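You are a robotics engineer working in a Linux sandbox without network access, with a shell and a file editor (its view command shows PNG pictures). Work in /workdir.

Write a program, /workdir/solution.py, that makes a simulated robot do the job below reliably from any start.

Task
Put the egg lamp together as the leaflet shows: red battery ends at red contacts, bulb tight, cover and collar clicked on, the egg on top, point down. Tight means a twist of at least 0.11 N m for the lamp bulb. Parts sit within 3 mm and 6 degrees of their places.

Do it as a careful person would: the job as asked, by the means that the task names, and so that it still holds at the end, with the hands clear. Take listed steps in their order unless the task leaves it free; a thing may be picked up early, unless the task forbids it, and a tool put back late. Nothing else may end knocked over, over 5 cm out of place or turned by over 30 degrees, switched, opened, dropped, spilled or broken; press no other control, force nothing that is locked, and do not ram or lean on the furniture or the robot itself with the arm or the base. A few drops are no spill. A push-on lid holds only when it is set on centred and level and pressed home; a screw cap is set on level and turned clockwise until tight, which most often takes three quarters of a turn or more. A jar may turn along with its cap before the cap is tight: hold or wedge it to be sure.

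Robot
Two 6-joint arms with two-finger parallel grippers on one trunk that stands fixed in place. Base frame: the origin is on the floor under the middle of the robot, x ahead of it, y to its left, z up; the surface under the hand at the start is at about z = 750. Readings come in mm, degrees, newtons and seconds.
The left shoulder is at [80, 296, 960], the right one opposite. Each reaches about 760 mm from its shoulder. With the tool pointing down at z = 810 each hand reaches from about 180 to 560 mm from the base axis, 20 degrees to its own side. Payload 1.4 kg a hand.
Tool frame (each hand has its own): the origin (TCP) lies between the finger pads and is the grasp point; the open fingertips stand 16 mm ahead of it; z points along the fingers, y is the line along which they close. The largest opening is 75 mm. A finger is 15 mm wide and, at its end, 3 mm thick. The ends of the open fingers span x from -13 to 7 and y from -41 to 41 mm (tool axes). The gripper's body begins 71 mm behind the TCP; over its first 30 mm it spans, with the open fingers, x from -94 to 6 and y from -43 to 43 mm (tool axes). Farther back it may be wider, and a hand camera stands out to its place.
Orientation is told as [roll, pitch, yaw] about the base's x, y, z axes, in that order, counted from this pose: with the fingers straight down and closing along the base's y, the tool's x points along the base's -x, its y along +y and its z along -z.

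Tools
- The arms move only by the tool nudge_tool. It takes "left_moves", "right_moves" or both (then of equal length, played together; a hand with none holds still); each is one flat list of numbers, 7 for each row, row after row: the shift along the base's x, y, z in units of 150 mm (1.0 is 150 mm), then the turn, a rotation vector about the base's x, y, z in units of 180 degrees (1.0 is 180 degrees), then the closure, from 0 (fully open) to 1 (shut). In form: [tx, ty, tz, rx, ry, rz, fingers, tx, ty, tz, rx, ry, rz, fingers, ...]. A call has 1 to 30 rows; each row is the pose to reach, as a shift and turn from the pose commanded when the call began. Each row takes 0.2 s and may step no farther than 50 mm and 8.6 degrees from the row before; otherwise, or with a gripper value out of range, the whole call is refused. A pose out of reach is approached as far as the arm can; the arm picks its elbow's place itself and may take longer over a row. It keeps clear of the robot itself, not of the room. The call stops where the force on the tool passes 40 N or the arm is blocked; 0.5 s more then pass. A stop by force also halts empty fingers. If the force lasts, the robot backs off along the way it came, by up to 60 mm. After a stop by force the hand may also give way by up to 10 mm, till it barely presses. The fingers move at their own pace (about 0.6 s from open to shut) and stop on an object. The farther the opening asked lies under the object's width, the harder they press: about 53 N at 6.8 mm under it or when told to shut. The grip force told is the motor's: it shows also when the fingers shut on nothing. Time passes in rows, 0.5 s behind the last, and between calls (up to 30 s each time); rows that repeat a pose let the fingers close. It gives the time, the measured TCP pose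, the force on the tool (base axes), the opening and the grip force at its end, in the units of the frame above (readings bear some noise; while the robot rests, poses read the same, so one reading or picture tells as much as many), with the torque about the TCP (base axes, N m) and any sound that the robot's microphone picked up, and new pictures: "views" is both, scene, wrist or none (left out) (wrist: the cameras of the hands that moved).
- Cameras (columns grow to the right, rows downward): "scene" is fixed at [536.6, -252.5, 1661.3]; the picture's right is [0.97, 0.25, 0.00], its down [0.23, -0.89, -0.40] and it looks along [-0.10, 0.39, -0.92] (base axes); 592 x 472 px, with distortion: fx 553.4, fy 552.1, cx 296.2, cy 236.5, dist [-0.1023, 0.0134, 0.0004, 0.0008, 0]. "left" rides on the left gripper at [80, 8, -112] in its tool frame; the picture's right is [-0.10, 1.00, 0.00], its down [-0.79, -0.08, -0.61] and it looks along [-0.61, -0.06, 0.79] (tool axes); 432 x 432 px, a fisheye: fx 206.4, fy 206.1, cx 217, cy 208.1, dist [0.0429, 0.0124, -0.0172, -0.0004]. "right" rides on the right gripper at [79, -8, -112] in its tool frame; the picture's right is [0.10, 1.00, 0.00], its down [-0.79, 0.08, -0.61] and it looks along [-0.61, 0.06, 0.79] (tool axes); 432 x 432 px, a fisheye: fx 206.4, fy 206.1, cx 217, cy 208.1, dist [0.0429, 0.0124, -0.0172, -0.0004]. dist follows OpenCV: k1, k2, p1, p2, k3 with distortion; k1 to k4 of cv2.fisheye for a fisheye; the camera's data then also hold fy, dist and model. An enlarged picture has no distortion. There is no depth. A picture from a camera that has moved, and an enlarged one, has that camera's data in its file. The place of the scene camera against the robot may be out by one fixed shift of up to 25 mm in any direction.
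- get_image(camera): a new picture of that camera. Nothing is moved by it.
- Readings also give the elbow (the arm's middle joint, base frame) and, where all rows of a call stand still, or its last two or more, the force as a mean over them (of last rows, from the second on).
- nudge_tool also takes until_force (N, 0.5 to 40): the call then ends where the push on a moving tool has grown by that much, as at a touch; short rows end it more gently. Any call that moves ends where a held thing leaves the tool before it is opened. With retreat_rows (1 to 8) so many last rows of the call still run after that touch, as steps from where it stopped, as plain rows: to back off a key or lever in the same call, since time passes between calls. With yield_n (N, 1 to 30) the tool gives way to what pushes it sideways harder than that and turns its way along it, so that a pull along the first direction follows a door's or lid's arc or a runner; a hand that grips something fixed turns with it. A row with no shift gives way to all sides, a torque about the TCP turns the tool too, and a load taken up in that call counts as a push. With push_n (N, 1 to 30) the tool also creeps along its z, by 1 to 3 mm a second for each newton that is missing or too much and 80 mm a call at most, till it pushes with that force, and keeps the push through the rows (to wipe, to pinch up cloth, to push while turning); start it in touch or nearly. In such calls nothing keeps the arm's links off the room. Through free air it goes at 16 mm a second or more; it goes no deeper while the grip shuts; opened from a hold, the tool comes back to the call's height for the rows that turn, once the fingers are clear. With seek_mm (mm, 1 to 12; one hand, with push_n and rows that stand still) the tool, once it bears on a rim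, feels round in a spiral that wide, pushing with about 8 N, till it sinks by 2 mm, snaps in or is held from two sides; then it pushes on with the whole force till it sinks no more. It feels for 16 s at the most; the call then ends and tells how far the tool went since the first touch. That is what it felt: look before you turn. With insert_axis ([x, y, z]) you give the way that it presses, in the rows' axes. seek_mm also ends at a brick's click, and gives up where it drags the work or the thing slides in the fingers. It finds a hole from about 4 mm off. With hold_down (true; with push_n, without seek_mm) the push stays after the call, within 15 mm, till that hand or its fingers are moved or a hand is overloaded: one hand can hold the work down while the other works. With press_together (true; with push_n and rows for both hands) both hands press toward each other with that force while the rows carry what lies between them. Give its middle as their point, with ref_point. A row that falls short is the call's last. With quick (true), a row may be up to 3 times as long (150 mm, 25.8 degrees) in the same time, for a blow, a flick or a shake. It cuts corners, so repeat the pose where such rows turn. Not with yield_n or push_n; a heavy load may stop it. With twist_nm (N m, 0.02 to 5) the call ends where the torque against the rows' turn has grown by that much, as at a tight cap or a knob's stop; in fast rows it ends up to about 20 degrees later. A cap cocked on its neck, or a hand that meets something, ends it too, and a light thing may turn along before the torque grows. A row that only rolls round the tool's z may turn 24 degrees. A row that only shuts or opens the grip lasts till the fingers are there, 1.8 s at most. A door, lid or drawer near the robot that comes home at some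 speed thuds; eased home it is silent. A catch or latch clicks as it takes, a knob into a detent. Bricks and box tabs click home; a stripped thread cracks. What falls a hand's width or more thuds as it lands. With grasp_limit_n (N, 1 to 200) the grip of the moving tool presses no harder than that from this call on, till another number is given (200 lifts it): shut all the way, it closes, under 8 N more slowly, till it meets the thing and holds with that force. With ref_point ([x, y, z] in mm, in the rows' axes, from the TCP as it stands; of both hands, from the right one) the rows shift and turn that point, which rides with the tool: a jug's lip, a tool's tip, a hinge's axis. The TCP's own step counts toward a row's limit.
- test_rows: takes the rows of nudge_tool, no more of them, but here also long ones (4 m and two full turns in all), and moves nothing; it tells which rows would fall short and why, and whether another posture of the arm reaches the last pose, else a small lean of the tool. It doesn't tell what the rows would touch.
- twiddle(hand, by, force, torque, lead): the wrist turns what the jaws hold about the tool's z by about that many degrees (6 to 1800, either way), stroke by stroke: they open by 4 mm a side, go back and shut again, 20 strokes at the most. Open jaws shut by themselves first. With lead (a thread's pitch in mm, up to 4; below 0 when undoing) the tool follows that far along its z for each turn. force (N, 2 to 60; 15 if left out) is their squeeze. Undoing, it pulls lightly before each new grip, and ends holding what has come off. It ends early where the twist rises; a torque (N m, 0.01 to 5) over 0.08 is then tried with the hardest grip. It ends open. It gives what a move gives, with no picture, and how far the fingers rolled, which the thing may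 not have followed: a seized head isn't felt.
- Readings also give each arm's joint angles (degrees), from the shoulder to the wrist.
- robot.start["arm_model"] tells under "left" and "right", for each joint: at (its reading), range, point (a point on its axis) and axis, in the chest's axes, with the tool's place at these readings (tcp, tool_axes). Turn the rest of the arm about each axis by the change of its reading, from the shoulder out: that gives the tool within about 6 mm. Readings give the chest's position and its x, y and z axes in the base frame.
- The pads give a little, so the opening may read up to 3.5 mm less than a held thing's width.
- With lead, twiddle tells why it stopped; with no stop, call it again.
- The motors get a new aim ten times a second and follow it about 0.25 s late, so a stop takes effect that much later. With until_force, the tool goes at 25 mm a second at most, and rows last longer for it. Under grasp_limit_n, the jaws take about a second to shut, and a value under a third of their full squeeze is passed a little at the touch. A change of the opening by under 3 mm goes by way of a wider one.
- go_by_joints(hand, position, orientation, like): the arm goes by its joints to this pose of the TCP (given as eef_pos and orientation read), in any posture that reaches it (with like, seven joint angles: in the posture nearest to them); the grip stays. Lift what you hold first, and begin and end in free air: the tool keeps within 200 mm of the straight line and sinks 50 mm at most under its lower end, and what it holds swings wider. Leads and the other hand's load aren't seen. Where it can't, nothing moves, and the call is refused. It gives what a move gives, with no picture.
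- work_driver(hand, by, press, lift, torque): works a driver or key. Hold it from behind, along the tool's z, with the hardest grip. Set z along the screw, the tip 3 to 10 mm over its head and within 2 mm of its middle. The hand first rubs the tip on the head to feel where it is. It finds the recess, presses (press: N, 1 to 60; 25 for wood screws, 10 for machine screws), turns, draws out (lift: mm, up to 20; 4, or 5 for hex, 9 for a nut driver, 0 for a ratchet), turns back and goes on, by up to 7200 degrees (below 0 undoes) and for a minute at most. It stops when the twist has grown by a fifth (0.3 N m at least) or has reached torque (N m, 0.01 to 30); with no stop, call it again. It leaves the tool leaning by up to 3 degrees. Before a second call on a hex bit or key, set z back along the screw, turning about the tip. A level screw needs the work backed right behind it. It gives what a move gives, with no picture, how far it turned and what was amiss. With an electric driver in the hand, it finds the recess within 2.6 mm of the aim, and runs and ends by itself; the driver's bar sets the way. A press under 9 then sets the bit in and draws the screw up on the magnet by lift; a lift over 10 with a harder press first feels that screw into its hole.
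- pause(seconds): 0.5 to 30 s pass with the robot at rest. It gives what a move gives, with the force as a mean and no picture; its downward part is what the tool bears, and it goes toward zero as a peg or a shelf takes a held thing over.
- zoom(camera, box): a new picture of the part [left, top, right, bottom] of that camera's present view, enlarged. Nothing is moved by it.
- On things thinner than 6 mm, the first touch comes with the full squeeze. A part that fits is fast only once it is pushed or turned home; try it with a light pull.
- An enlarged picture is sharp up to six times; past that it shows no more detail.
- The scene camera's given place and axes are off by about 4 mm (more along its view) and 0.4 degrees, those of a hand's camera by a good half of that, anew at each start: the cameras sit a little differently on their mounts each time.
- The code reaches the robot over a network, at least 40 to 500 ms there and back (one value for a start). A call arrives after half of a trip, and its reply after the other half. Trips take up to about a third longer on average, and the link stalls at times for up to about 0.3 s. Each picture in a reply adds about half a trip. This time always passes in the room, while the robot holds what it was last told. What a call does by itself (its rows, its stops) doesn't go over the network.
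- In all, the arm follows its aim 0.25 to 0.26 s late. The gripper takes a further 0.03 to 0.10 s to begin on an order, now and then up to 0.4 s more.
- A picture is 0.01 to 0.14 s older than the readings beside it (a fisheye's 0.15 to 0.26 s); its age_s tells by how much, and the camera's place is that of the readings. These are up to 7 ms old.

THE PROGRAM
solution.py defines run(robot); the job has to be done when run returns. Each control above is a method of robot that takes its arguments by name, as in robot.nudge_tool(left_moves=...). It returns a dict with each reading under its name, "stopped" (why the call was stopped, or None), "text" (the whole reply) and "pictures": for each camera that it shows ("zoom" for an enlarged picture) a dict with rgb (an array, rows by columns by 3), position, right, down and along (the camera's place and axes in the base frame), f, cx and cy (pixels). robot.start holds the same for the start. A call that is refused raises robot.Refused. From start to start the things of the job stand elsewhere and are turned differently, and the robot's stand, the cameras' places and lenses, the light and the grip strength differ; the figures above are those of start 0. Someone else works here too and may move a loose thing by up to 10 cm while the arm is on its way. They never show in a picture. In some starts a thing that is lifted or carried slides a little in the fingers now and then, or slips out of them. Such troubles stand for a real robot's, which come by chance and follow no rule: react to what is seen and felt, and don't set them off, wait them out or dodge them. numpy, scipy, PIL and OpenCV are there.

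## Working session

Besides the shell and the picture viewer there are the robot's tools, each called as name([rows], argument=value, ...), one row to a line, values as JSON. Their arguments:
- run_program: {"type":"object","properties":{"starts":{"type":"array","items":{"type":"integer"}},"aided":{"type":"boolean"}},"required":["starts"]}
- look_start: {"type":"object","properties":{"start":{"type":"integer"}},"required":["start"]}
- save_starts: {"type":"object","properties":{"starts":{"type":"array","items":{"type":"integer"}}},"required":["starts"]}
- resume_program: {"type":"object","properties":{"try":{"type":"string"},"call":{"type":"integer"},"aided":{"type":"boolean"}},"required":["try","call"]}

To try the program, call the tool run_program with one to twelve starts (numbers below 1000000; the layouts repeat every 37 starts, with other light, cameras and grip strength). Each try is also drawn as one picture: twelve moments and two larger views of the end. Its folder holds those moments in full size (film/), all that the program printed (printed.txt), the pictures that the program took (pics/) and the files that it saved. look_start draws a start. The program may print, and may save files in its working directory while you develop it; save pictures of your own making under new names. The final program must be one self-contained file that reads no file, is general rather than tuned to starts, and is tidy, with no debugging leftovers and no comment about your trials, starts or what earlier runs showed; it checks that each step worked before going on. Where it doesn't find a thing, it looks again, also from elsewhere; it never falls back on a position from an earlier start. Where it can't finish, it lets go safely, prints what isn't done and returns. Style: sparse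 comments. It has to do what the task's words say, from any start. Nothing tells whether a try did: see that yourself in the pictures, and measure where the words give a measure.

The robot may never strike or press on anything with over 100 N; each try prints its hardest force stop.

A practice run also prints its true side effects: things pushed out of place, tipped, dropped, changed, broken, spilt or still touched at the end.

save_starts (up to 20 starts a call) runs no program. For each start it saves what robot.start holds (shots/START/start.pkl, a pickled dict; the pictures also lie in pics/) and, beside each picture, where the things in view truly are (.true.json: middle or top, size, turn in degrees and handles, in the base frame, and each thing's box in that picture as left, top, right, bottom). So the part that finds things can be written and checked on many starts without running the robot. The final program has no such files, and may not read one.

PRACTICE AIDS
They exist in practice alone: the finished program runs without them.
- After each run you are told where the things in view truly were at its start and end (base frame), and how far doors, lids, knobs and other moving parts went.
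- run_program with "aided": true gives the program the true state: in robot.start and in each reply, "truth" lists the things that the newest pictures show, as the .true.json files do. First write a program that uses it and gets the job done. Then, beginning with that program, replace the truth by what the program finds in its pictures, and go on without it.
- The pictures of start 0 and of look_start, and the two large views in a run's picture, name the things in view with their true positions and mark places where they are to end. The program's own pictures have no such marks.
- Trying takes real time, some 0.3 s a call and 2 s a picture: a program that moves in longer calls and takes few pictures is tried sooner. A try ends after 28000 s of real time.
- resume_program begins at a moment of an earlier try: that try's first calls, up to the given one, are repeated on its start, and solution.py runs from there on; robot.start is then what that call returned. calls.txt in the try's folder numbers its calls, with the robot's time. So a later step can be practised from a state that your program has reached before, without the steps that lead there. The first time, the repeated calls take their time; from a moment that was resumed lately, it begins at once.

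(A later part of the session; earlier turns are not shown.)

run_program(starts=[200,201,202,203,204,205,206,207,208,209,210,211], aided=false)

```text
start 200: the program ran to its end; ended at 717 s after 294 calls; force stops 0; side effects: none; picture: runs/026_start200/film.png
truly, at the start (base frame, mm): egg lamp base middle [591.0, -92.0, 774.0], turned 47.0 degrees; battery middle [301.0, 29.0, 774.0], turned -41.0 degrees; battery middle [340.0, 74.0, 774.0], turned -41.0 degrees; lamp chimney middle [580.0, 99.0, 797.0], turned 55.0 degrees; lens middle [515.0, 148.0, 769.0], turned -9.0 degrees; white duck egg middle [433.0, -62.0, 790.0], turned -41.0 degrees; battery cover middle [374.0, 223.0, 781.0], turned 85.0 degrees; lamp bulb middle [344.0, -50.0, 784.0], turned -161.0 degrees; rubber collar middle [491.0, 66.0, 769.0], turned -35.0 degrees; lamp parts board middle [438.0, 66.0, 765.0], turned -41.0 degrees
truly, at the end (base frame, mm): egg lamp base middle [499.0, -216.0, 774.0], turned 121.0 degrees; battery middle [503.0, -265.0, 793.0], turned -59.0 degrees; battery middle [541.0, -242.0, 793.0], turned 121.0 degrees; lamp chimney middle [477.0, -181.0, 817.0], turned 11.0 degrees; lens middle [477.0, -181.0, 856.0], turned -35.0 degrees; white duck egg middle [477.0, -181.0, 897.0], turned -53.0 degrees; battery cover middle [521.0, -252.0, 804.0], turned -59.0 degrees; lamp bulb middle [478.0, -180.0, 808.0], turned -2.0 degrees; rubber collar middle [477.0, -181.0, 868.0], turned -51.0 degrees; boiled egg middle [189.0, 703.0, 857.0], turned 115.0 degrees; boiled egg middle [146.0, 692.0, 857.0], turned -151.0 degrees; boiled egg middle [105.0, 711.0, 850.0], turned -52.0 degrees; boiled egg middle [189.0, 749.0, 848.0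], turned 141.0 degrees; partly peeled egg middle [194.0, 772.0, 884.0], turned 32.0 degrees; boiled egg middle [221.0, 781.0, 848.0], turned 152.0 degrees; wide aluminium pot middle [151.0, 769.0, 838.0], turned -45.0 degrees
truly, parts that move: timer dial turns from 0 (shut) to 355 (open) degrees: 0 at the start, 0 to 0 on the way, 0 at the end; kitchen scale tare button slides from 0 (shut) to 2 (open) mm: -0 at the start, -0 to -0 on the way, -0 at the end
The lamp is put together.

start 201: the program ran to its end; ended at 771 s after 309 calls; force stops 0; side effects: none; picture: runs/026_start201/film.png
truly, at the start (base frame, mm): egg lamp base middle [602.0, -1.0, 774.0], turned 71.0 degrees; battery middle [283.0, 144.0, 774.0], turned -36.0 degrees; battery middle [319.0, 193.0, 774.0], turned -36.0 degrees; lamp chimney middle [541.0, 235.0, 797.0], turned 177.0 degrees; lens middle [473.0, 286.0, 769.0], turned 139.0 degrees; white duck egg middle [422.0, 64.0, 790.0], turned -36.0 degrees; battery cover middle [363.0, 358.0, 782.0], turned 122.0 degrees; lamp bulb middle [331.0, 88.0, 784.0], turned 4.0 degrees; rubber collar middle [478.0, 141.0, 769.0], turned -36.0 degrees; lamp parts board middle [417.0, 192.0, 765.0], turned -36.0 degrees
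truly, at the end (base frame, mm): egg lamp base middle [507.0, -79.0, 774.0], turned 132.0 degrees; battery middle [518.0, -125.0, 793.0], turned -48.0 degrees; battery middle [551.0, -94.0, 793.0], turned 132.0 degrees; lamp chimney middle [479.0, -48.0, 817.0], turned 145.0 degrees; lens middle [480.0, -48.0, 856.0], turned 92.0 degrees; white duck egg middle [480.0, -48.0, 897.0], turned -70.0 degrees; battery cover middle [535.0, -110.0, 804.0], turned 132.0 degrees; lamp bulb middle [479.0, -48.0, 808.0], turned -172.0 degrees; rubber collar middle [479.0, -48.0, 868.0], turned -84.0 degrees; lamp parts board middle [417.0, 192.0, 765.0], turned -36.0 degrees
truly, parts that move: kitchen scale tare button slides from 0 (shut) to 2 (open) mm: -0 at the start, -0 to -0 on the way, -0 at the end; timer dial turns from 0 (shut) to 355 (open) degrees: 0 at the start, 0 to 0 on the way, 0 at the end
The lamp is put together.

start 202: the program ran to its end; ended at 716 s after 306 calls; force stops 0; side effects: none; picture: runs/026_start202/film.png
truly, at the start (base frame, mm): egg lamp base middle [679.0, -50.0, 774.0], turned 162.0 degrees; battery middle [288.0, 77.0, 774.0], turned -48.0 degrees; battery middle [333.0, 117.0, 774.0], turned -48.0 degrees; lamp chimney middle [553.0, 107.0, 797.0], turned -164.0 degrees; lens middle [465.0, 145.0, 769.0], turned 95.0 degrees; white duck egg middle [410.0, -79.0, 789.0], turned -98.0 degrees; battery cover middle [382.0, 268.0, 781.0], turned 177.0 degrees; lamp bulb middle [350.0, 18.0, 784.0], turned -48.0 degrees; rubber collar middle [440.0, 45.0, 769.0], turned 105.0 degrees; lamp parts board middle [429.0, 95.0, 765.0], turned -48.0 degrees
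truly, at the end (base frame, mm): egg lamp base middle [536.0, -151.0, 774.0], turned 140.0 degrees; battery middle [582.0, -161.0, 793.0], turned 140.0 degrees; battery middle [554.0, -194.0, 793.0], turned -40.0 degrees; lamp chimney middle [504.0, -124.0, 817.0], turned 179.0 degrees; lens middle [503.0, -124.0, 856.0], turned 75.0 degrees; white duck egg middle [504.0, -124.0, 897.0], turned -102.0 degrees; battery cover middle [569.0, -178.0, 804.0], turned 140.0 degrees; lamp bulb middle [504.0, -124.0, 808.0], turned 99.0 degrees; rubber collar middle [504.0, -124.0, 868.0], turned 103.0 degrees; partly peeled egg middle [230.0, 807.0, 884.0], turned 32.0 degrees; wide aluminium pot middle [186.0, 804.0, 838.0], turned -45.0 degrees; speckled boiled egg middle [290.0, 850.0, 860.0], turned 127.0 degrees; lamp parts board middle [429.0, 95.0, 765.0], turned -48.0 degrees
truly, parts that move: timer dial turns from 0 (shut) to 355 (open) degrees: 0 at the start, 0 to 0 on the way, 0 at the end; kitchen scale tare button slides from 0 (shut) to 2 (open) mm: -0 at the start, -0 to -0 on the way, -0 at the end
The lamp is put together.

start 203: the program ran to its end; ended at 817 s after 324 calls; force stops 0; side effects: none; picture: runs/026_start203/film.png
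truly, at the start (base frame, mm): egg lamp base middle [595.0, -75.0, 774.0], turned -120.0 degrees; battery middle [244.0, 70.0, 774.0], turned -45.0 degrees; battery middle [287.0, 113.0, 774.0], turned -45.0 degrees; lamp chimney middle [515.0, 90.0, 797.0], turned 76.0 degrees; lens middle [437.0, 127.0, 769.0], turned -136.0 degrees; white duck egg middle [425.0, -159.0, 772.0], turned -58.0 degrees; battery cover middle [344.0, 253.0, 782.0], turned 130.0 degrees; lamp bulb middle [363.0, 0.0, 784.0], turned 121.0 degrees; rubber collar middle [457.0, 19.0, 769.0], turned 55.0 degrees; lamp parts board middle [384.0, 97.0, 765.0], turned -45.0 degrees; egg lamp leaflet middle [675.0, 243.0, 883.0], turned -54.0 degrees
truly, at the end (base frame, mm): egg lamp base middle [491.0, -159.0, 774.0], turned 150.0 degrees; battery middle [538.0, -160.0, 793.0], turned 150.0 degrees; battery middle [516.0, -198.0, 793.0], turned -30.0 degrees; lamp chimney middle [455.0, -138.0, 817.0], turned 54.0 degrees; lens middle [456.0, -139.0, 856.0], turned -149.0 degrees; white duck egg middle [455.0, -138.0, 897.0], turned -91.0 degrees; battery cover middle [528.0, -180.0, 804.0], turned 150.0 degrees; lamp bulb middle [455.0, -138.0, 808.0], turned -81.0 degrees; rubber collar middle [455.0, -138.0, 868.0], turned 44.0 degrees; boiled egg middle [84.0, 692.0, 860.0], turned -56.0 degrees; boiled egg middle [154.0, 738.0, 857.0], turned 115.0 degrees; boiled egg middle [200.0, 759.0, 853.0], turned 164.0 degrees; boiled egg middle [110.0, 728.0, 857.0], turned -151.0 degrees; boiled egg middle [228.0, 797.0, 850.0], turned -144.0 degrees; boiled egg middle [154.0, 784.0, 848.0], turned 141.0 degrees; boiled egg middle [69.0, 746.0, 850.0], turned -52.0 degrees
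truly, parts that move: kitchen scale tare button slides from 0 (shut) to 2 (open) mm: -0 at the start, -0 to -0 on the way, -0 at the end; timer dial turns from 0 (shut) to 355 (open) degrees: 0 at the start, 0 to 0 on the way, 0 at the end
The lamp is put together.

start 204: the program ran to its end; ended at 797 s after 299 calls; force stops 0; side effects: none; picture: runs/026_start204/film.png
truly, at the start (base frame, mm): egg lamp base middle [608.0, -44.0, 774.0], turned 166.0 degrees; battery middle [249.0, 72.0, 774.0], turned -45.0 degrees; battery middle [292.0, 115.0, 774.0], turned -45.0 degrees; lamp chimney middle [523.0, 91.0, 797.0], turned 179.0 degrees; lens middle [381.0, 121.0, 769.0], turned 94.0 degrees; white duck egg middle [371.0, -89.0, 789.0], turned 42.0 degrees; battery cover middle [328.0, 232.0, 783.0], turned -99.0 degrees; lamp bulb middle [330.0, 31.0, 784.0], turned -123.0 degrees; rubber collar middle [442.0, 39.0, 769.0], turned -45.0 degrees; lamp parts board middle [389.0, 99.0, 765.0], turned -45.0 degrees; egg lamp leaflet middle [656.0, 270.0, 883.0], turned -57.0 degrees
truly, at the end (base frame, mm): egg lamp base middle [492.0, -177.0, 774.0], turned 138.0 degrees; battery middle [537.0, -188.0, 793.0], turned 138.0 degrees; battery middle [508.0, -221.0, 793.0], turned -43.0 degrees; lamp chimney middle [461.0, -149.0, 817.0], turned 142.0 degrees; lens middle [461.0, -150.0, 856.0], turned 57.0 degrees; white duck egg middle [461.0, -149.0, 897.0], turned 35.0 degrees; battery cover middle [523.0, -205.0, 804.0], turned 139.0 degrees; lamp bulb middle [461.0, -149.0, 808.0], turned 26.0 degrees; rubber collar middle [461.0, -149.0, 868.0], turned -59.0 degrees; partly peeled egg middle [159.0, 807.0, 884.0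], turned 32.0 degrees; wide aluminium pot middle [116.0, 804.0, 838.0], turned -45.0 degrees; lamp parts board middle [389.0, 99.0, 765.0], turned -45.0 degrees; egg lamp leaflet middle [656.0, 270.0, 883.0], turned -57.0 degrees
truly, parts that move: timer dial turns from 0 (shut) to 355 (open) degrees: 0 at the start, 0 to 0 on the way, 0 at the end; kitchen scale tare button slides from 0 (shut) to 2 (open) mm: -0 at the start, -0 to -0 on the way, -0 at the end
The lamp is put together.

start 205: the program ran to its end; ended at 800 s after 303 calls; force stops 0; side effects: none; picture: runs/026_start205/film.png
truly, at the start (base frame, mm): egg lamp base middle [600.0, -53.0, 774.0], turned 32.0 degrees; battery middle [276.0, 89.0, 774.0], turned -47.0 degrees; battery middle [320.0, 130.0, 774.0], turned -47.0 degrees; lamp chimney middle [544.0, 95.0, 797.0], turned -150.0 degrees; lens middle [485.0, 171.0, 769.0], turned 76.0 degrees; white duck egg middle [378.0, -52.0, 789.0], turned -125.0 degrees; battery cover middle [365.0, 222.0, 784.0], turned -152.0 degrees; lamp bulb middle [315.0, 4.0, 784.0], turned 17.0 degrees; rubber collar middle [484.0, 36.0, 769.0], turned -97.0 degrees; lamp parts board middle [416.0, 111.0, 765.0], turned -47.0 degrees; egg lamp leaflet middle [676.0, 259.0, 883.0], turned -44.0 degrees
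truly, at the end (base frame, mm): egg lamp base middle [475.0, -129.0, 774.0], turned 44.0 degrees; battery middle [429.0, -143.0, 793.0], turned -136.0 degrees; battery middle [460.0, -174.0, 793.0], turned 44.0 degrees; lamp chimney middle [505.0, -100.0, 817.0], turned -171.0 degrees; lens middle [505.0, -100.0, 856.0], turned 38.0 degrees; white duck egg middle [505.0, -100.0, 897.0], turned -158.0 degrees; battery cover middle [444.0, -158.0, 804.0], turned -136.0 degrees; lamp bulb middle [505.0, -100.0, 808.0], turned 174.0 degrees; rubber collar middle [505.0, -100.0, 868.0], turned -113.0 degrees; boiled egg middle [130.0, 689.0, 851.0], turned -171.0 degrees; boiled egg middle [84.0, 692.0, 860.0], turned -56.0 degrees; boiled egg middle [110.0, 728.0, 857.0], turned -151.0 degrees; boiled egg middle [228.0, 797.0, 850.0], turned -144.0 degrees; boiled egg middle [69.0, 746.0, 850.0], turned -52.0 degrees; boiled egg middle [107.0, 770.0, 848.0], turned 10.0 degrees; boiled egg middle [-10.0, 710.0, 848.0], turned 171.0 degrees
truly, parts that move: timer dial turns from 0 (shut) to 355 (open) degrees: 0 at the start, 0 to 0 on the way, 0 at the end; kitchen scale tare button slides from 0 (shut) to 2 (open) mm: -0 at the start, -0 to -0 on the way, -0 at the end
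The lamp is put together.

start 206: the program ran to its end; ended at 677 s after 183 calls; force stops 0; side effects: none; picture: runs/026_start206/film.png
truly, at the start (base frame, mm): egg lamp base middle [619.0, -71.0, 774.0], turned -153.0 degrees; battery middle [234.0, 92.0, 774.0], turned -45.0 degrees; battery middle [276.0, 134.0, 774.0], turned -45.0 degrees; lamp chimney middle [494.0, 82.0, 797.0], turned 120.0 degrees; lens middle [363.0, 101.0, 769.0], turned -45.0 degrees; white duck egg middle [360.0, -9.0, 790.0], turned -45.0 degrees; battery cover middle [343.0, 241.0, 784.0], turned -33.0 degrees; lamp bulb middle [284.0, 28.0, 784.0], turned 95.0 degrees; rubber collar middle [433.0, 22.0, 769.0], turned -151.0 degrees; lamp parts board middle [374.0, 119.0, 765.0], turned -45.0 degrees; egg lamp leaflet middle [693.0, 281.0, 883.0], turned -39.0 degrees
truly, at the end (base frame, mm): egg lamp base middle [473.0, -113.0, 774.0], turned -149.0 degrees; lamp chimney middle [494.0, 82.0, 797.0], turned 120.0 degrees; lens middle [363.0, 101.0, 769.0], turned -45.0 degrees; white duck egg middle [360.0, -9.0, 790.0], turned -45.0 degrees; battery cover middle [508.0, -91.0, 804.0], turned -148.0 degrees; lamp bulb middle [253.0, 72.0, 773.0], turned 40.0 degrees; rubber collar middle [433.0, 22.0, 769.0], turned -151.0 degrees; boiled egg middle [154.0, 738.0, 857.0], turned 115.0 degrees; boiled egg middle [111.0, 728.0, 857.0], turned -151.0 degrees; boiled egg middle [201.0, 759.0, 853.0], turned 164.0 degrees; boiled egg middle [270.0, 786.0, 840.0], turned -44.0 degrees; boiled egg middle [228.0, 797.0, 850.0], turned -144.0 degrees; boiled egg middle [154.0, 784.0, 848.0], turned 141.0 degrees; lamp parts board middle [374.0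, 119.0, 765.0], turned -45.0 degrees; boiled egg middle [186.0, 817.0, 848.0], turned 152.0 degrees; wide aluminium pot middle [116.0, 804.0, 838.0], turned -45.0 degrees
truly, parts that move: kitchen scale tare button slides from 0 (shut) to 2 (open) mm: -0 at the start, -0 to -0 on the way, -0 at the end; timer dial turns from 0 (shut) to 355 (open) degrees: 0 at the start, 0 to 0 on the way, 0 at the end
Not put in place: bulb, chimney, lens, collar, egg (the bulb is not to be found).

start 207: the program ran to its end; ended at 911 s after 410 calls; force stops 0; side effects: none; picture: runs/026_start207/film.png
truly, at the start (base frame, mm): egg lamp base middle [720.0, -93.0, 774.0], turned 77.0 degrees; battery middle [408.0, 105.0, 774.0], turned -47.0 degrees; battery middle [451.0, 146.0, 774.0], turned -47.0 degrees; lamp chimney middle [622.0, 165.0, 797.0], turned 19.0 degrees; lens middle [537.0, 110.0, 769.0], turned -47.0 degrees; white duck egg middle [475.0, -78.0, 781.0], turned 24.0 degrees; battery cover middle [516.0, 260.0, 784.0], turned -100.0 degrees; lamp bulb middle [440.0, 38.0, 784.0], turned -176.0 degrees; rubber collar middle [598.0, 32.0, 769.0], turned 60.0 degrees; boiled egg middle [225.0, 692.0, 860.0], turned -56.0 degrees; boiled egg middle [326.0, 663.0, 841.0], turned -8.0 degrees; boiled egg middle [271.0, 689.0, 851.0], turned -171.0 degrees; boiled egg middle [325.0, 706.0, 847.0], turned 60.0 degrees; boiled egg middle [252.0, 728.0, 857.0], turned -151.0 degrees; boiled egg middle [364.0, 688.0, 842.0], turned -144.0 degrees; boiled egg middle [182.0, 715.0, 843.0], turned -47.0 degrees
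truly, at the end (base frame, mm): egg lamp base middle [582.0, -144.0, 774.0], turned 90.0 degrees; battery middle [560.0, -186.0, 793.0], turned -91.0 degrees; battery middle [603.0, -185.0, 793.0], turned 90.0 degrees; lamp chimney middle [583.0, -102.0, 817.0], turned -24.0 degrees; lens middle [583.0, -102.0, 856.0], turned -77.0 degrees; white duck egg middle [583.0, -102.0, 897.0], turned 33.0 degrees; battery cover middle [582.0, -186.0, 804.0], turned -90.0 degrees; lamp bulb middle [583.0, -102.0, 808.0], turned -19.0 degrees; rubber collar middle [583.0, -102.0, 868.0], turned 55.0 degrees; boiled egg middle [271.0, 689.0, 851.0], turned -171.0 degrees; boiled egg middle [325.0, 706.0, 847.0], turned 60.0 degrees; boiled egg middle [252.0, 728.0, 857.0], turned -151.0 degrees; boiled egg middle [295.0, 738.0, 857.0], turned 115.0 degrees; boiled egg middle [131.0, 710.0, 848.0], turned 171.0 degrees; boiled egg middle [342.0, 759.0, 853.0], turned 164.0 degrees; wide aluminium pot middle [257.0, 805.0, 838.0], turned -45.0 degrees
truly, parts that move: kitchen scale tare button slides from 0 (shut) to 2 (open) mm: -0 at the start, -0 to -0 on the way, -0 at the end; timer dial turns from 0 (shut) to 355 (open) degrees: 0 at the start, 0 to 0 on the way, 0 at the end
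The lamp is put together.

start 208: the program ran to its end; ended at 768 s after 326 calls; force stops 0; side effects: none; picture: runs/026_start208/film.png
truly, at the start (base frame, mm): egg lamp base middle [521.0, -522.0, 774.0], turned 143.0 degrees; battery middle [328.0, -175.0, 774.0], turned -90.0 degrees; battery middle [388.0, -175.0, 774.0], turned -90.0 degrees; lamp chimney middle [529.0, -273.0, 797.0], turned 28.0 degrees; lens middle [634.0, -63.0, 761.0], turned -144.0 degrees; white duck egg middle [396.0, -514.0, 772.0], turned 98.0 degrees; battery cover middle [515.0, -175.0, 784.0], turned -90.0 degrees; lamp bulb middle [348.0, -288.0, 784.0], turned -156.0 degrees; rubber collar middle [440.0, -335.0, 769.0], turned -90.0 degrees; lamp parts board middle [445.0, -255.0, 765.0], turned -90.0 degrees; kitchen scale middle [430.0, -720.0, 759.0], turned -90.0 degrees; kitchen scale tare button middle [344.0, -775.0, 769.0], slid to -0.0 (shut 0.0, open 2.0)
truly, at the end (base frame, mm): egg lamp base middle [400.0, -518.0, 774.0], turned 142.0 degrees; battery middle [420.0, -562.0, 793.0], turned -38.0 degrees; battery middle [446.0, -525.0, 793.0], turned 142.0 degrees; lamp chimney middle [367.0, -493.0, 817.0], turned -6.0 degrees; white duck egg middle [367.0, -493.0, 897.0], turned -62.0 degrees; battery cover middle [433.0, -544.0, 804.0], turned 143.0 degrees; lamp bulb middle [367.0, -493.0, 808.0], turned -33.0 degrees; rubber collar middle [367.0, -493.0, 868.0], turned -91.0 degrees; lamp parts board middle [445.0, -255.0, 765.0], turned -90.0 degrees; boiled egg middle [595.0, 459.0, 848.0], turned 126.0 degrees; kitchen scale middle [430.0, -720.0, 759.0], turned -90.0 degrees; kitchen scale tare button middle [344.0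, -775.0, 769.0], slid to -0.0 (shut 0.0, open 2.0); boiled egg middle [649.0, 379.0, 860.0], turned -101.0 degrees; boiled egg middle [672.0, 476.0, 850.0], turned -15.0 degrees; boiled egg middle [677.0, 428.0, 850.0], turned -97.0 degrees; boiled egg middle [681.0, 533.0, 844.0], turned -78.0 degrees
truly, parts that move: kitchen scale tare button slides from 0 (shut) to 2 (open) mm: -0 at the start, -0 to -0 on the way, -0 at the end; timer dial turns from 0 (shut) to 355 (open) degrees: 0 at the start, 0 to 0 on the way, 0 at the end
The lamp is put together.

start 209: the program ran to its end; ended at 1048 s after 379 calls; force stops 0; side effects: none; picture: runs/026_start209/film.png
truly, at the start (base frame, mm): egg lamp base middle [699.0, -46.0, 774.0], turned -165.0 degrees; battery middle [294.0, 95.0, 774.0], turned -37.0 degrees; battery middle [330.0, 143.0, 774.0], turned -37.0 degrees; lamp chimney middle [393.0, 79.0, 797.0], turned 169.0 degrees; lens middle [461.0, 195.0, 769.0], turned 36.0 degrees; white duck egg middle [581.0, -67.0, 773.0], turned -112.0 degrees; battery cover middle [330.0, 249.0, 782.0], turned 83.0 degrees; lamp bulb middle [331.0, 26.0, 784.0], turned -85.0 degrees; rubber collar middle [521.0, 67.0, 769.0], turned 162.0 degrees; lamp parts board middle [428.0, 141.0, 765.0], turned -37.0 degrees; egg lamp leaflet middle [754.0, 286.0, 883.0], turned -58.0 degrees
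truly, at the end (base frame, mm): egg lamp base middle [523.0, -133.0, 774.0], turned 138.0 degrees; battery middle [539.0, -177.0, 793.0], turned -42.0 degrees; battery middle [567.0, -144.0, 793.0], turned 138.0 degrees; lamp chimney middle [491.0, -105.0, 817.0], turned 149.0 degrees; lens middle [491.0, -105.0, 856.0], turned 3.0 degrees; white duck egg middle [491.0, -105.0, 897.0], turned 167.0 degrees; battery cover middle [554.0, -161.0, 804.0], turned -42.0 degrees; lamp bulb middle [492.0, -104.0, 808.0], turned 74.0 degrees; rubber collar middle [491.0, -105.0, 868.0], turned 135.0 degrees; partly peeled egg middle [229.0, 807.0, 884.0], turned 32.0 degrees; wide aluminium pot middle [186.0, 805.0, 838.0], turned -45.0 degrees; lamp parts board middle [428.0, 141.0, 765.0], turned -37.0 degrees; speckled boiled egg middle [289.0, 850.0, 860.0], turned 127.0 degrees
truly, parts that move: kitchen scale tare button slides from 0 (shut) to 2 (open) mm: -0 at the start, -0 to -0 on the way, -0 at the end; timer dial turns from 0 (shut) to 355 (open) degrees: 0 at the start, 0 to 0 on the way, 0 at the end
The lamp is put together.

start 210: the program ran to its end; ended at 862 s after 324 calls; force stops 0; side effects: none; picture: runs/026_start210/film.png
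truly, at the start (base frame, mm): egg lamp base middle [619.0, -64.0, 774.0], turned 46.0 degrees; battery middle [279.0, 67.0, 774.0], turned -40.0 degrees; battery middle [318.0, 113.0, 774.0], turned -40.0 degrees; lamp chimney middle [538.0, 141.0, 797.0], turned 70.0 degrees; lens middle [420.0, 207.0, 769.0], turned -111.0 degrees; white duck egg middle [403.0, -72.0, 789.0], turned 139.0 degrees; battery cover middle [321.0, 237.0, 781.0], turned 129.0 degrees; lamp bulb middle [366.0, 9.0, 784.0], turned -178.0 degrees; rubber collar middle [472.0, 10.0, 769.0], turned 117.0 degrees; lamp parts board middle [416.0, 106.0, 765.0], turned -40.0 degrees; egg lamp leaflet middle [699.0, 289.0, 883.0], turned -40.0 degrees
truly, at the end (base frame, mm): egg lamp base middle [476.0, -168.0, 774.0], turned 115.0 degrees; battery middle [474.0, -215.0, 793.0], turned -65.0 degrees; battery middle [513.0, -195.0, 793.0], turned 116.0 degrees; lamp chimney middle [457.0, -130.0, 817.0], turned 30.0 degrees; lens middle [457.0, -130.0, 856.0], turned -150.0 degrees; white duck egg middle [457.0, -130.0, 897.0], turned 130.0 degrees; battery cover middle [493.0, -206.0, 804.0], turned 115.0 degrees; lamp bulb middle [458.0, -130.0, 808.0], turned -66.0 degrees; rubber collar middle [457.0, -130.0, 868.0], turned 92.0 degrees; boiled egg middle [130.0, 689.0, 851.0], turned -171.0 degrees; boiled egg middle [84.0, 692.0, 860.0], turned -56.0 degrees; wide aluminium pot middle [116.0, 804.0, 838.0], turned -45.0 degrees; lamp parts board middle [416.0, 106.0, 765.0], turned -40.0 degrees
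truly, parts that move: timer dial turns from 0 (shut) to 355 (open) degrees: 0 at the start, 0 to 0 on the way, 0 at the end; kitchen scale tare button slides from 0 (shut) to 2 (open) mm: -0 at the start, -0 to -0 on the way, -0 at the end
The lamp is put together.

start 211: the program ran to its end; ended at 710 s after 308 calls; force stops 0; side effects: none; picture: runs/026_start211/film.png
truly, at the start (base frame, mm): egg lamp base middle [680.0, -93.0, 774.0], turned -169.0 degrees; battery middle [303.0, 2.0, 774.0], turned -40.0 degrees; battery middle [342.0, 48.0, 774.0], turned -40.0 degrees; lamp chimney middle [473.0, 131.0, 797.0], turned -27.0 degrees; lens middle [451.0, 38.0, 769.0], turned -131.0 degrees; white duck egg middle [436.0, -88.0, 790.0], turned -40.0 degrees; battery cover middle [397.0, 241.0, 781.0], turned 16.0 degrees; lamp bulb middle [372.0, -47.0, 784.0], turned -40.0 degrees; rubber collar middle [497.0, -16.0, 769.0], turned -40.0 degrees; lamp parts board middle [440.0, 40.0, 765.0], turned -40.0 degrees
truly, at the end (base frame, mm): egg lamp base middle [544.0, -216.0, 774.0], turned 140.0 degrees; battery middle [562.0, -261.0, 793.0], turned -41.0 degrees; battery middle [590.0, -226.0, 793.0], turned 139.0 degrees; lamp chimney middle [512.0, -189.0, 817.0], turned -51.0 degrees; lens middle [512.0, -190.0, 856.0], turned 179.0 degrees; white duck egg middle [512.0, -189.0, 897.0], turned -68.0 degrees; battery cover middle [576.0, -243.0, 804.0], turned -40.0 degrees; lamp bulb middle [512.0, -188.0, 808.0], turned 112.0 degrees; rubber collar middle [512.0, -189.0, 868.0], turned -35.0 degrees; boiled egg middle [225.0, 667.0, 857.0], turned 115.0 degrees; boiled egg middle [181.0, 657.0, 857.0], turned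 -151.0 degrees; boiled egg middle [271.0, 688.0, 853.0], turned 164.0 degrees; boiled egg middle [225.0, 714.0, 848.0], turned 141.0 degrees; partly peeled egg middle [230.0, 737.0, 884.0], turned 32.0 degrees; boiled egg middle [299.0, 727.0, 850.0], turned -144.0 degrees; boiled egg middle [256.0, 746.0, 848.0], turned 152.0 degrees
truly, parts that move: timer dial turns from 0 (shut) to 355 (open) degrees: 0 at the start, 0 to 0 on the way, 0 at the end; kitchen scale tare button slides from 0 (shut) to 2 (open) mm: -0 at the start, -0 to -0 on the way, -0 at the end
The lamp is put together.
```

```bash
cd /workdir && ls runs/026_start206 && wc -l runs/026_start206/calls.txt && sed -n 120,183p runs/026_start206/calls.txt | cut -c1-230; for d in runs/026_start2*; do echo $d left:$(grep -c "left the tool" $d/calls.txt) thud:$(grep -c thud $d/calls.txt); done
```

```text
calls.txt
film
film.png
pics
printed.txt
solution.py
183 runs/026_start206/calls.txt
120 350.8 s get_image
121 354.9 s nudge_tool
122 355.2 s get_image
123 359.6 s nudge_tool
124 359.8 s zoom
125 394.7 s nudge_tool
126 401.6 s nudge_tool
127 401.9 s zoom
128 403.8 s nudge_tool
129 404.8 s go_by_joints
130 406.4 s nudge_tool
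131 407.3 s go_by_joints
132 413.5 s nudge_tool
133 418.9 s nudge_tool
134 419.2 s get_image
135 423.4 s nudge_tool
136 423.6 s get_image
137 427.2 s nudge_tool
138 427.5 s zoom
139 462.6 s nudge_tool
140 469.6 s nudge_tool
141 469.8 s zoom
142 471.1 s go_by_joints
143 472.1 s go_by_joints
144 478.2 s nudge_tool
145 483.7 s nudge_tool
146 483.9 s get_image
147 488.1 s nudge_tool
148 488.4 s get_image
149 492.7 s nudge_tool
150 492.9 s zoom
151 527.8 s nudge_tool
152 534.7 s nudge_tool
153 534.9 s zoom
154 536.9 s nudge_tool
155 537.8 s go_by_joints
156 538.8 s go_by_joints
157 544.9 s nudge_tool
158 550.4 s nudge_tool
159 550.7 s get_image
160 554.9 s nudge_tool
161 555.1 s get_image
162 558.5 s nudge_tool
163 558.8 s zoom
164 593.9 s nudge_tool
165 600.8 s nudge_tool
166 601.0 s zoom
167 602.9 s nudge_tool
168 603.9 s go_by_joints
169 605.0 s go_by_joints
170 611.1 s nudge_tool
171 616.6 s nudge_tool
172 617.0 s get_image
173 621.1 s nudge_tool
174 621.4 s get_image
175 624.8 s nudge_tool
176 625.0 s zoom
177 660.1 s nudge_tool
178 667.0 s nudge_tool
179 667.2 s zoom
180 669.1 s nudge_tool
181 670.1 s go_by_joints
182 671.0 s go_by_joints
183 677.2 s nudge_tool
runs/026_start200 left:0 thud:0
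runs/026_start201 left:0 thud:0
runs/026_start202 left:0 thud:0
runs/026_start203 left:0 thud:0
runs/026_start204 left:0 thud:0
runs/026_start205 left:0 thud:0
runs/026_start206 left:0 thud:0
runs/026_start207 left:0 thud:0
runs/026_start208 left:0 thud:0
runs/026_start209 left:0 thud:0
runs/026_start210 left:0 thud:0
runs/026_start211 left:0 thud:0
```

View /workdir/runs/026_start206/film.png

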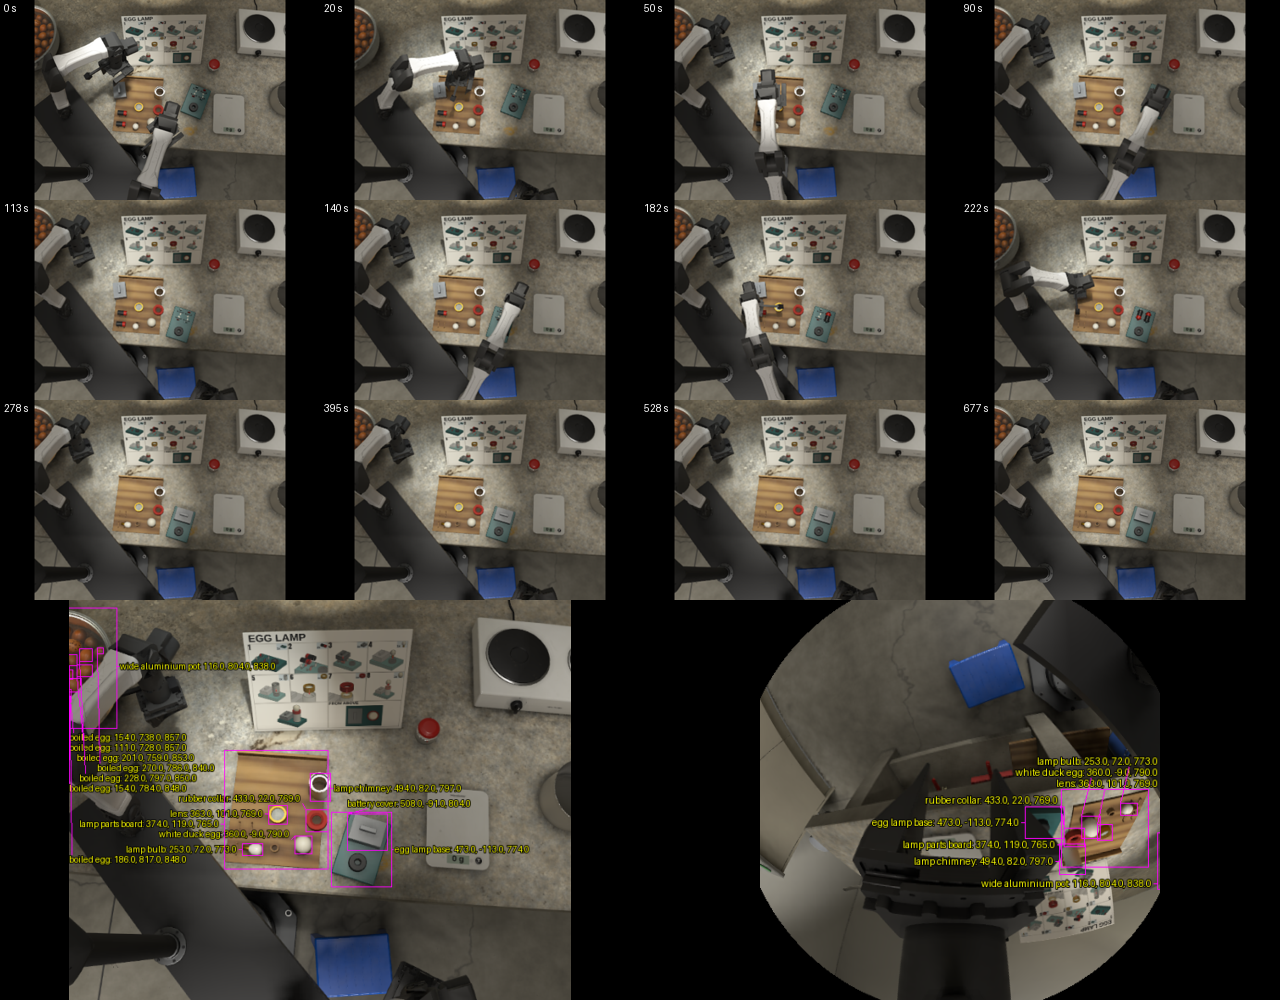

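```bash
cd /workdir && sed -n 85,122p runs/026_start206/calls.txt | tr '\n' ';'; echo; ls runs/026_start206/pics | grep png | tr '\n' ' '; cat pr.py | head -80
```

```text
85 226.2 s nudge_tool;86 226.5 s zoom;87 233.9 s nudge_tool;88 235.7 s nudge_tool;89 235.9 s zoom;90 238.5 s nudge_tool;91 238.8 s zoom;92 240.9 s nudge_tool;93 242.9 s nudge_tool;94 245.1 s nudge_tool;95 246.6 s nudge_tool;96 248.2 s nudge_tool;97 250.8 s nudge_tool;98 251.1 s zoom;99 258.1 s nudge_tool;100 258.4 s get_image;101 269.3 s nudge_tool;102 269.6 s zoom;103 270.8 s go_by_joints;104 271.7 s go_by_joints;105 277.6 s nudge_tool;106 283.5 s nudge_tool;107 283.7 s get_image;108 287.9 s nudge_tool;109 288.2 s get_image;110 292.6 s nudge_tool;111 292.9 s zoom;112 327.8 s nudge_tool;113 334.6 s nudge_tool;114 334.9 s zoom;115 336.9 s nudge_tool;116 337.9 s go_by_joints;117 338.9 s go_by_joints;118 345.0 s nudge_tool;119 350.5 s nudge_tool;120 350.8 s get_image;121 354.9 s nudge_tool;122 355.2 s get_image;
000_left.png 000_right.png 000_scene.png 004_scene.png 007_left.png 008_zoom.png 011_left.png 012_zoom.png 015_left.png 018_left.png 023_right.png 024_zoom.png 027_right.png 028_zoom.png 031_right.png 034_right.png 037_zoom.png 039_zoom.png 048_right.png 051_scene.png 054_zoom.png 056_zoom.png 061_zoom.png 065_zoom.png 067_zoom.png 074_zoom.png 077_scene.png 080_zoom.png 082_zoom.png 087_zoom.png 089_zoom.png 092_zoom.png 100_zoom.png 102_scene.png 104_zoom.png 106_zoom.png 111_zoom.png 115_zoom.png 117_zoom.png 125_zoom.png 127_scene.png 129_zoom.png 135_left.png 137_left.png 140_zoom.png 144_zoom.png 151_left.png 153_left.png 155_zoom.png 159_zoom.png 167_left.png 169_left.png 171_zoom.png 175_zoom.png 180_left.png 183_left.png 185_zoom.png 189_zoom.png 195_left.png 197_left.png 200_zoom.png 204_zoom.png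 210_left.png 212_left.png 214_zoom.png 218_zoom.png "a stand-in robot that serves a clean run's pictures and follows commands exactly"
from dev import *
def pic(f):
    d=json.load(open(f[:-4]+'.json'));d['rgb']=np.array(Image.open(f).convert('RGB'));return d
from replay import readlog
L0=readlog('runs/018_start93')[0][2]
class R0:start=L0
MOUNT={n:Arm(R0,n).given_mount for n in('left','right')}
class PR:
    class Refused(Exception):pass
    def __init__(s,d):
        s.files=sorted(glob.glob(d+'/pics/*.png'))[3:];P={c:pic(f'{d}/pics/000_{c}.png') for c in('scene','left','right')}
        s.T={n:View(P[n]).T@inv(MOUNT[n]) for n in MOUNT};s.w=dict(left=75,right=75);s.start={**s.reply(),'pictures':P}
    def reply(s):
        r=dict(text='',stopped=None)
        for n,T in s.T.items():r[n+'_eef_pos']=T[:3,3];r[n+'_orientation']=Rotation.from_matrix(T[:3,:3]@FINGERS_DOWN).as_euler('xyz',degrees=True);r[n+'_width']=s.w[n]
        return r
    def nudge_tool(s,**k):
        for n in s.T:
            if n+'_moves' in k:x=np.array(k[n+'_moves'][-7:]);s.T[n]=stepped(getattr(s.job,n).command,x[:6]*np.repeat([150,180],3));s.w[n]=75*(1-x[6])
        return s.reply()
    def get_image(s,camera):f=s.files.pop(0);assert camera in f,f;return {'pictures':{camera:pic(f)}}
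    def zoom(s,camera,box):return s.get_image('zoom')
def surveyed(d):
    r=PR(d);r.job=j=Job(r);j.confirm=lambda t:True;j.survey();return j
_s=Watcher.search
def _search(s,th,*a,**k):
    r=_s(s,th,*a,**k);print('search',th.name,round(r,2),None if th.T is None else (th.T[:3,3],round(angle(th.T[:3,2],UP))));return r
Watcher.search=_search
```

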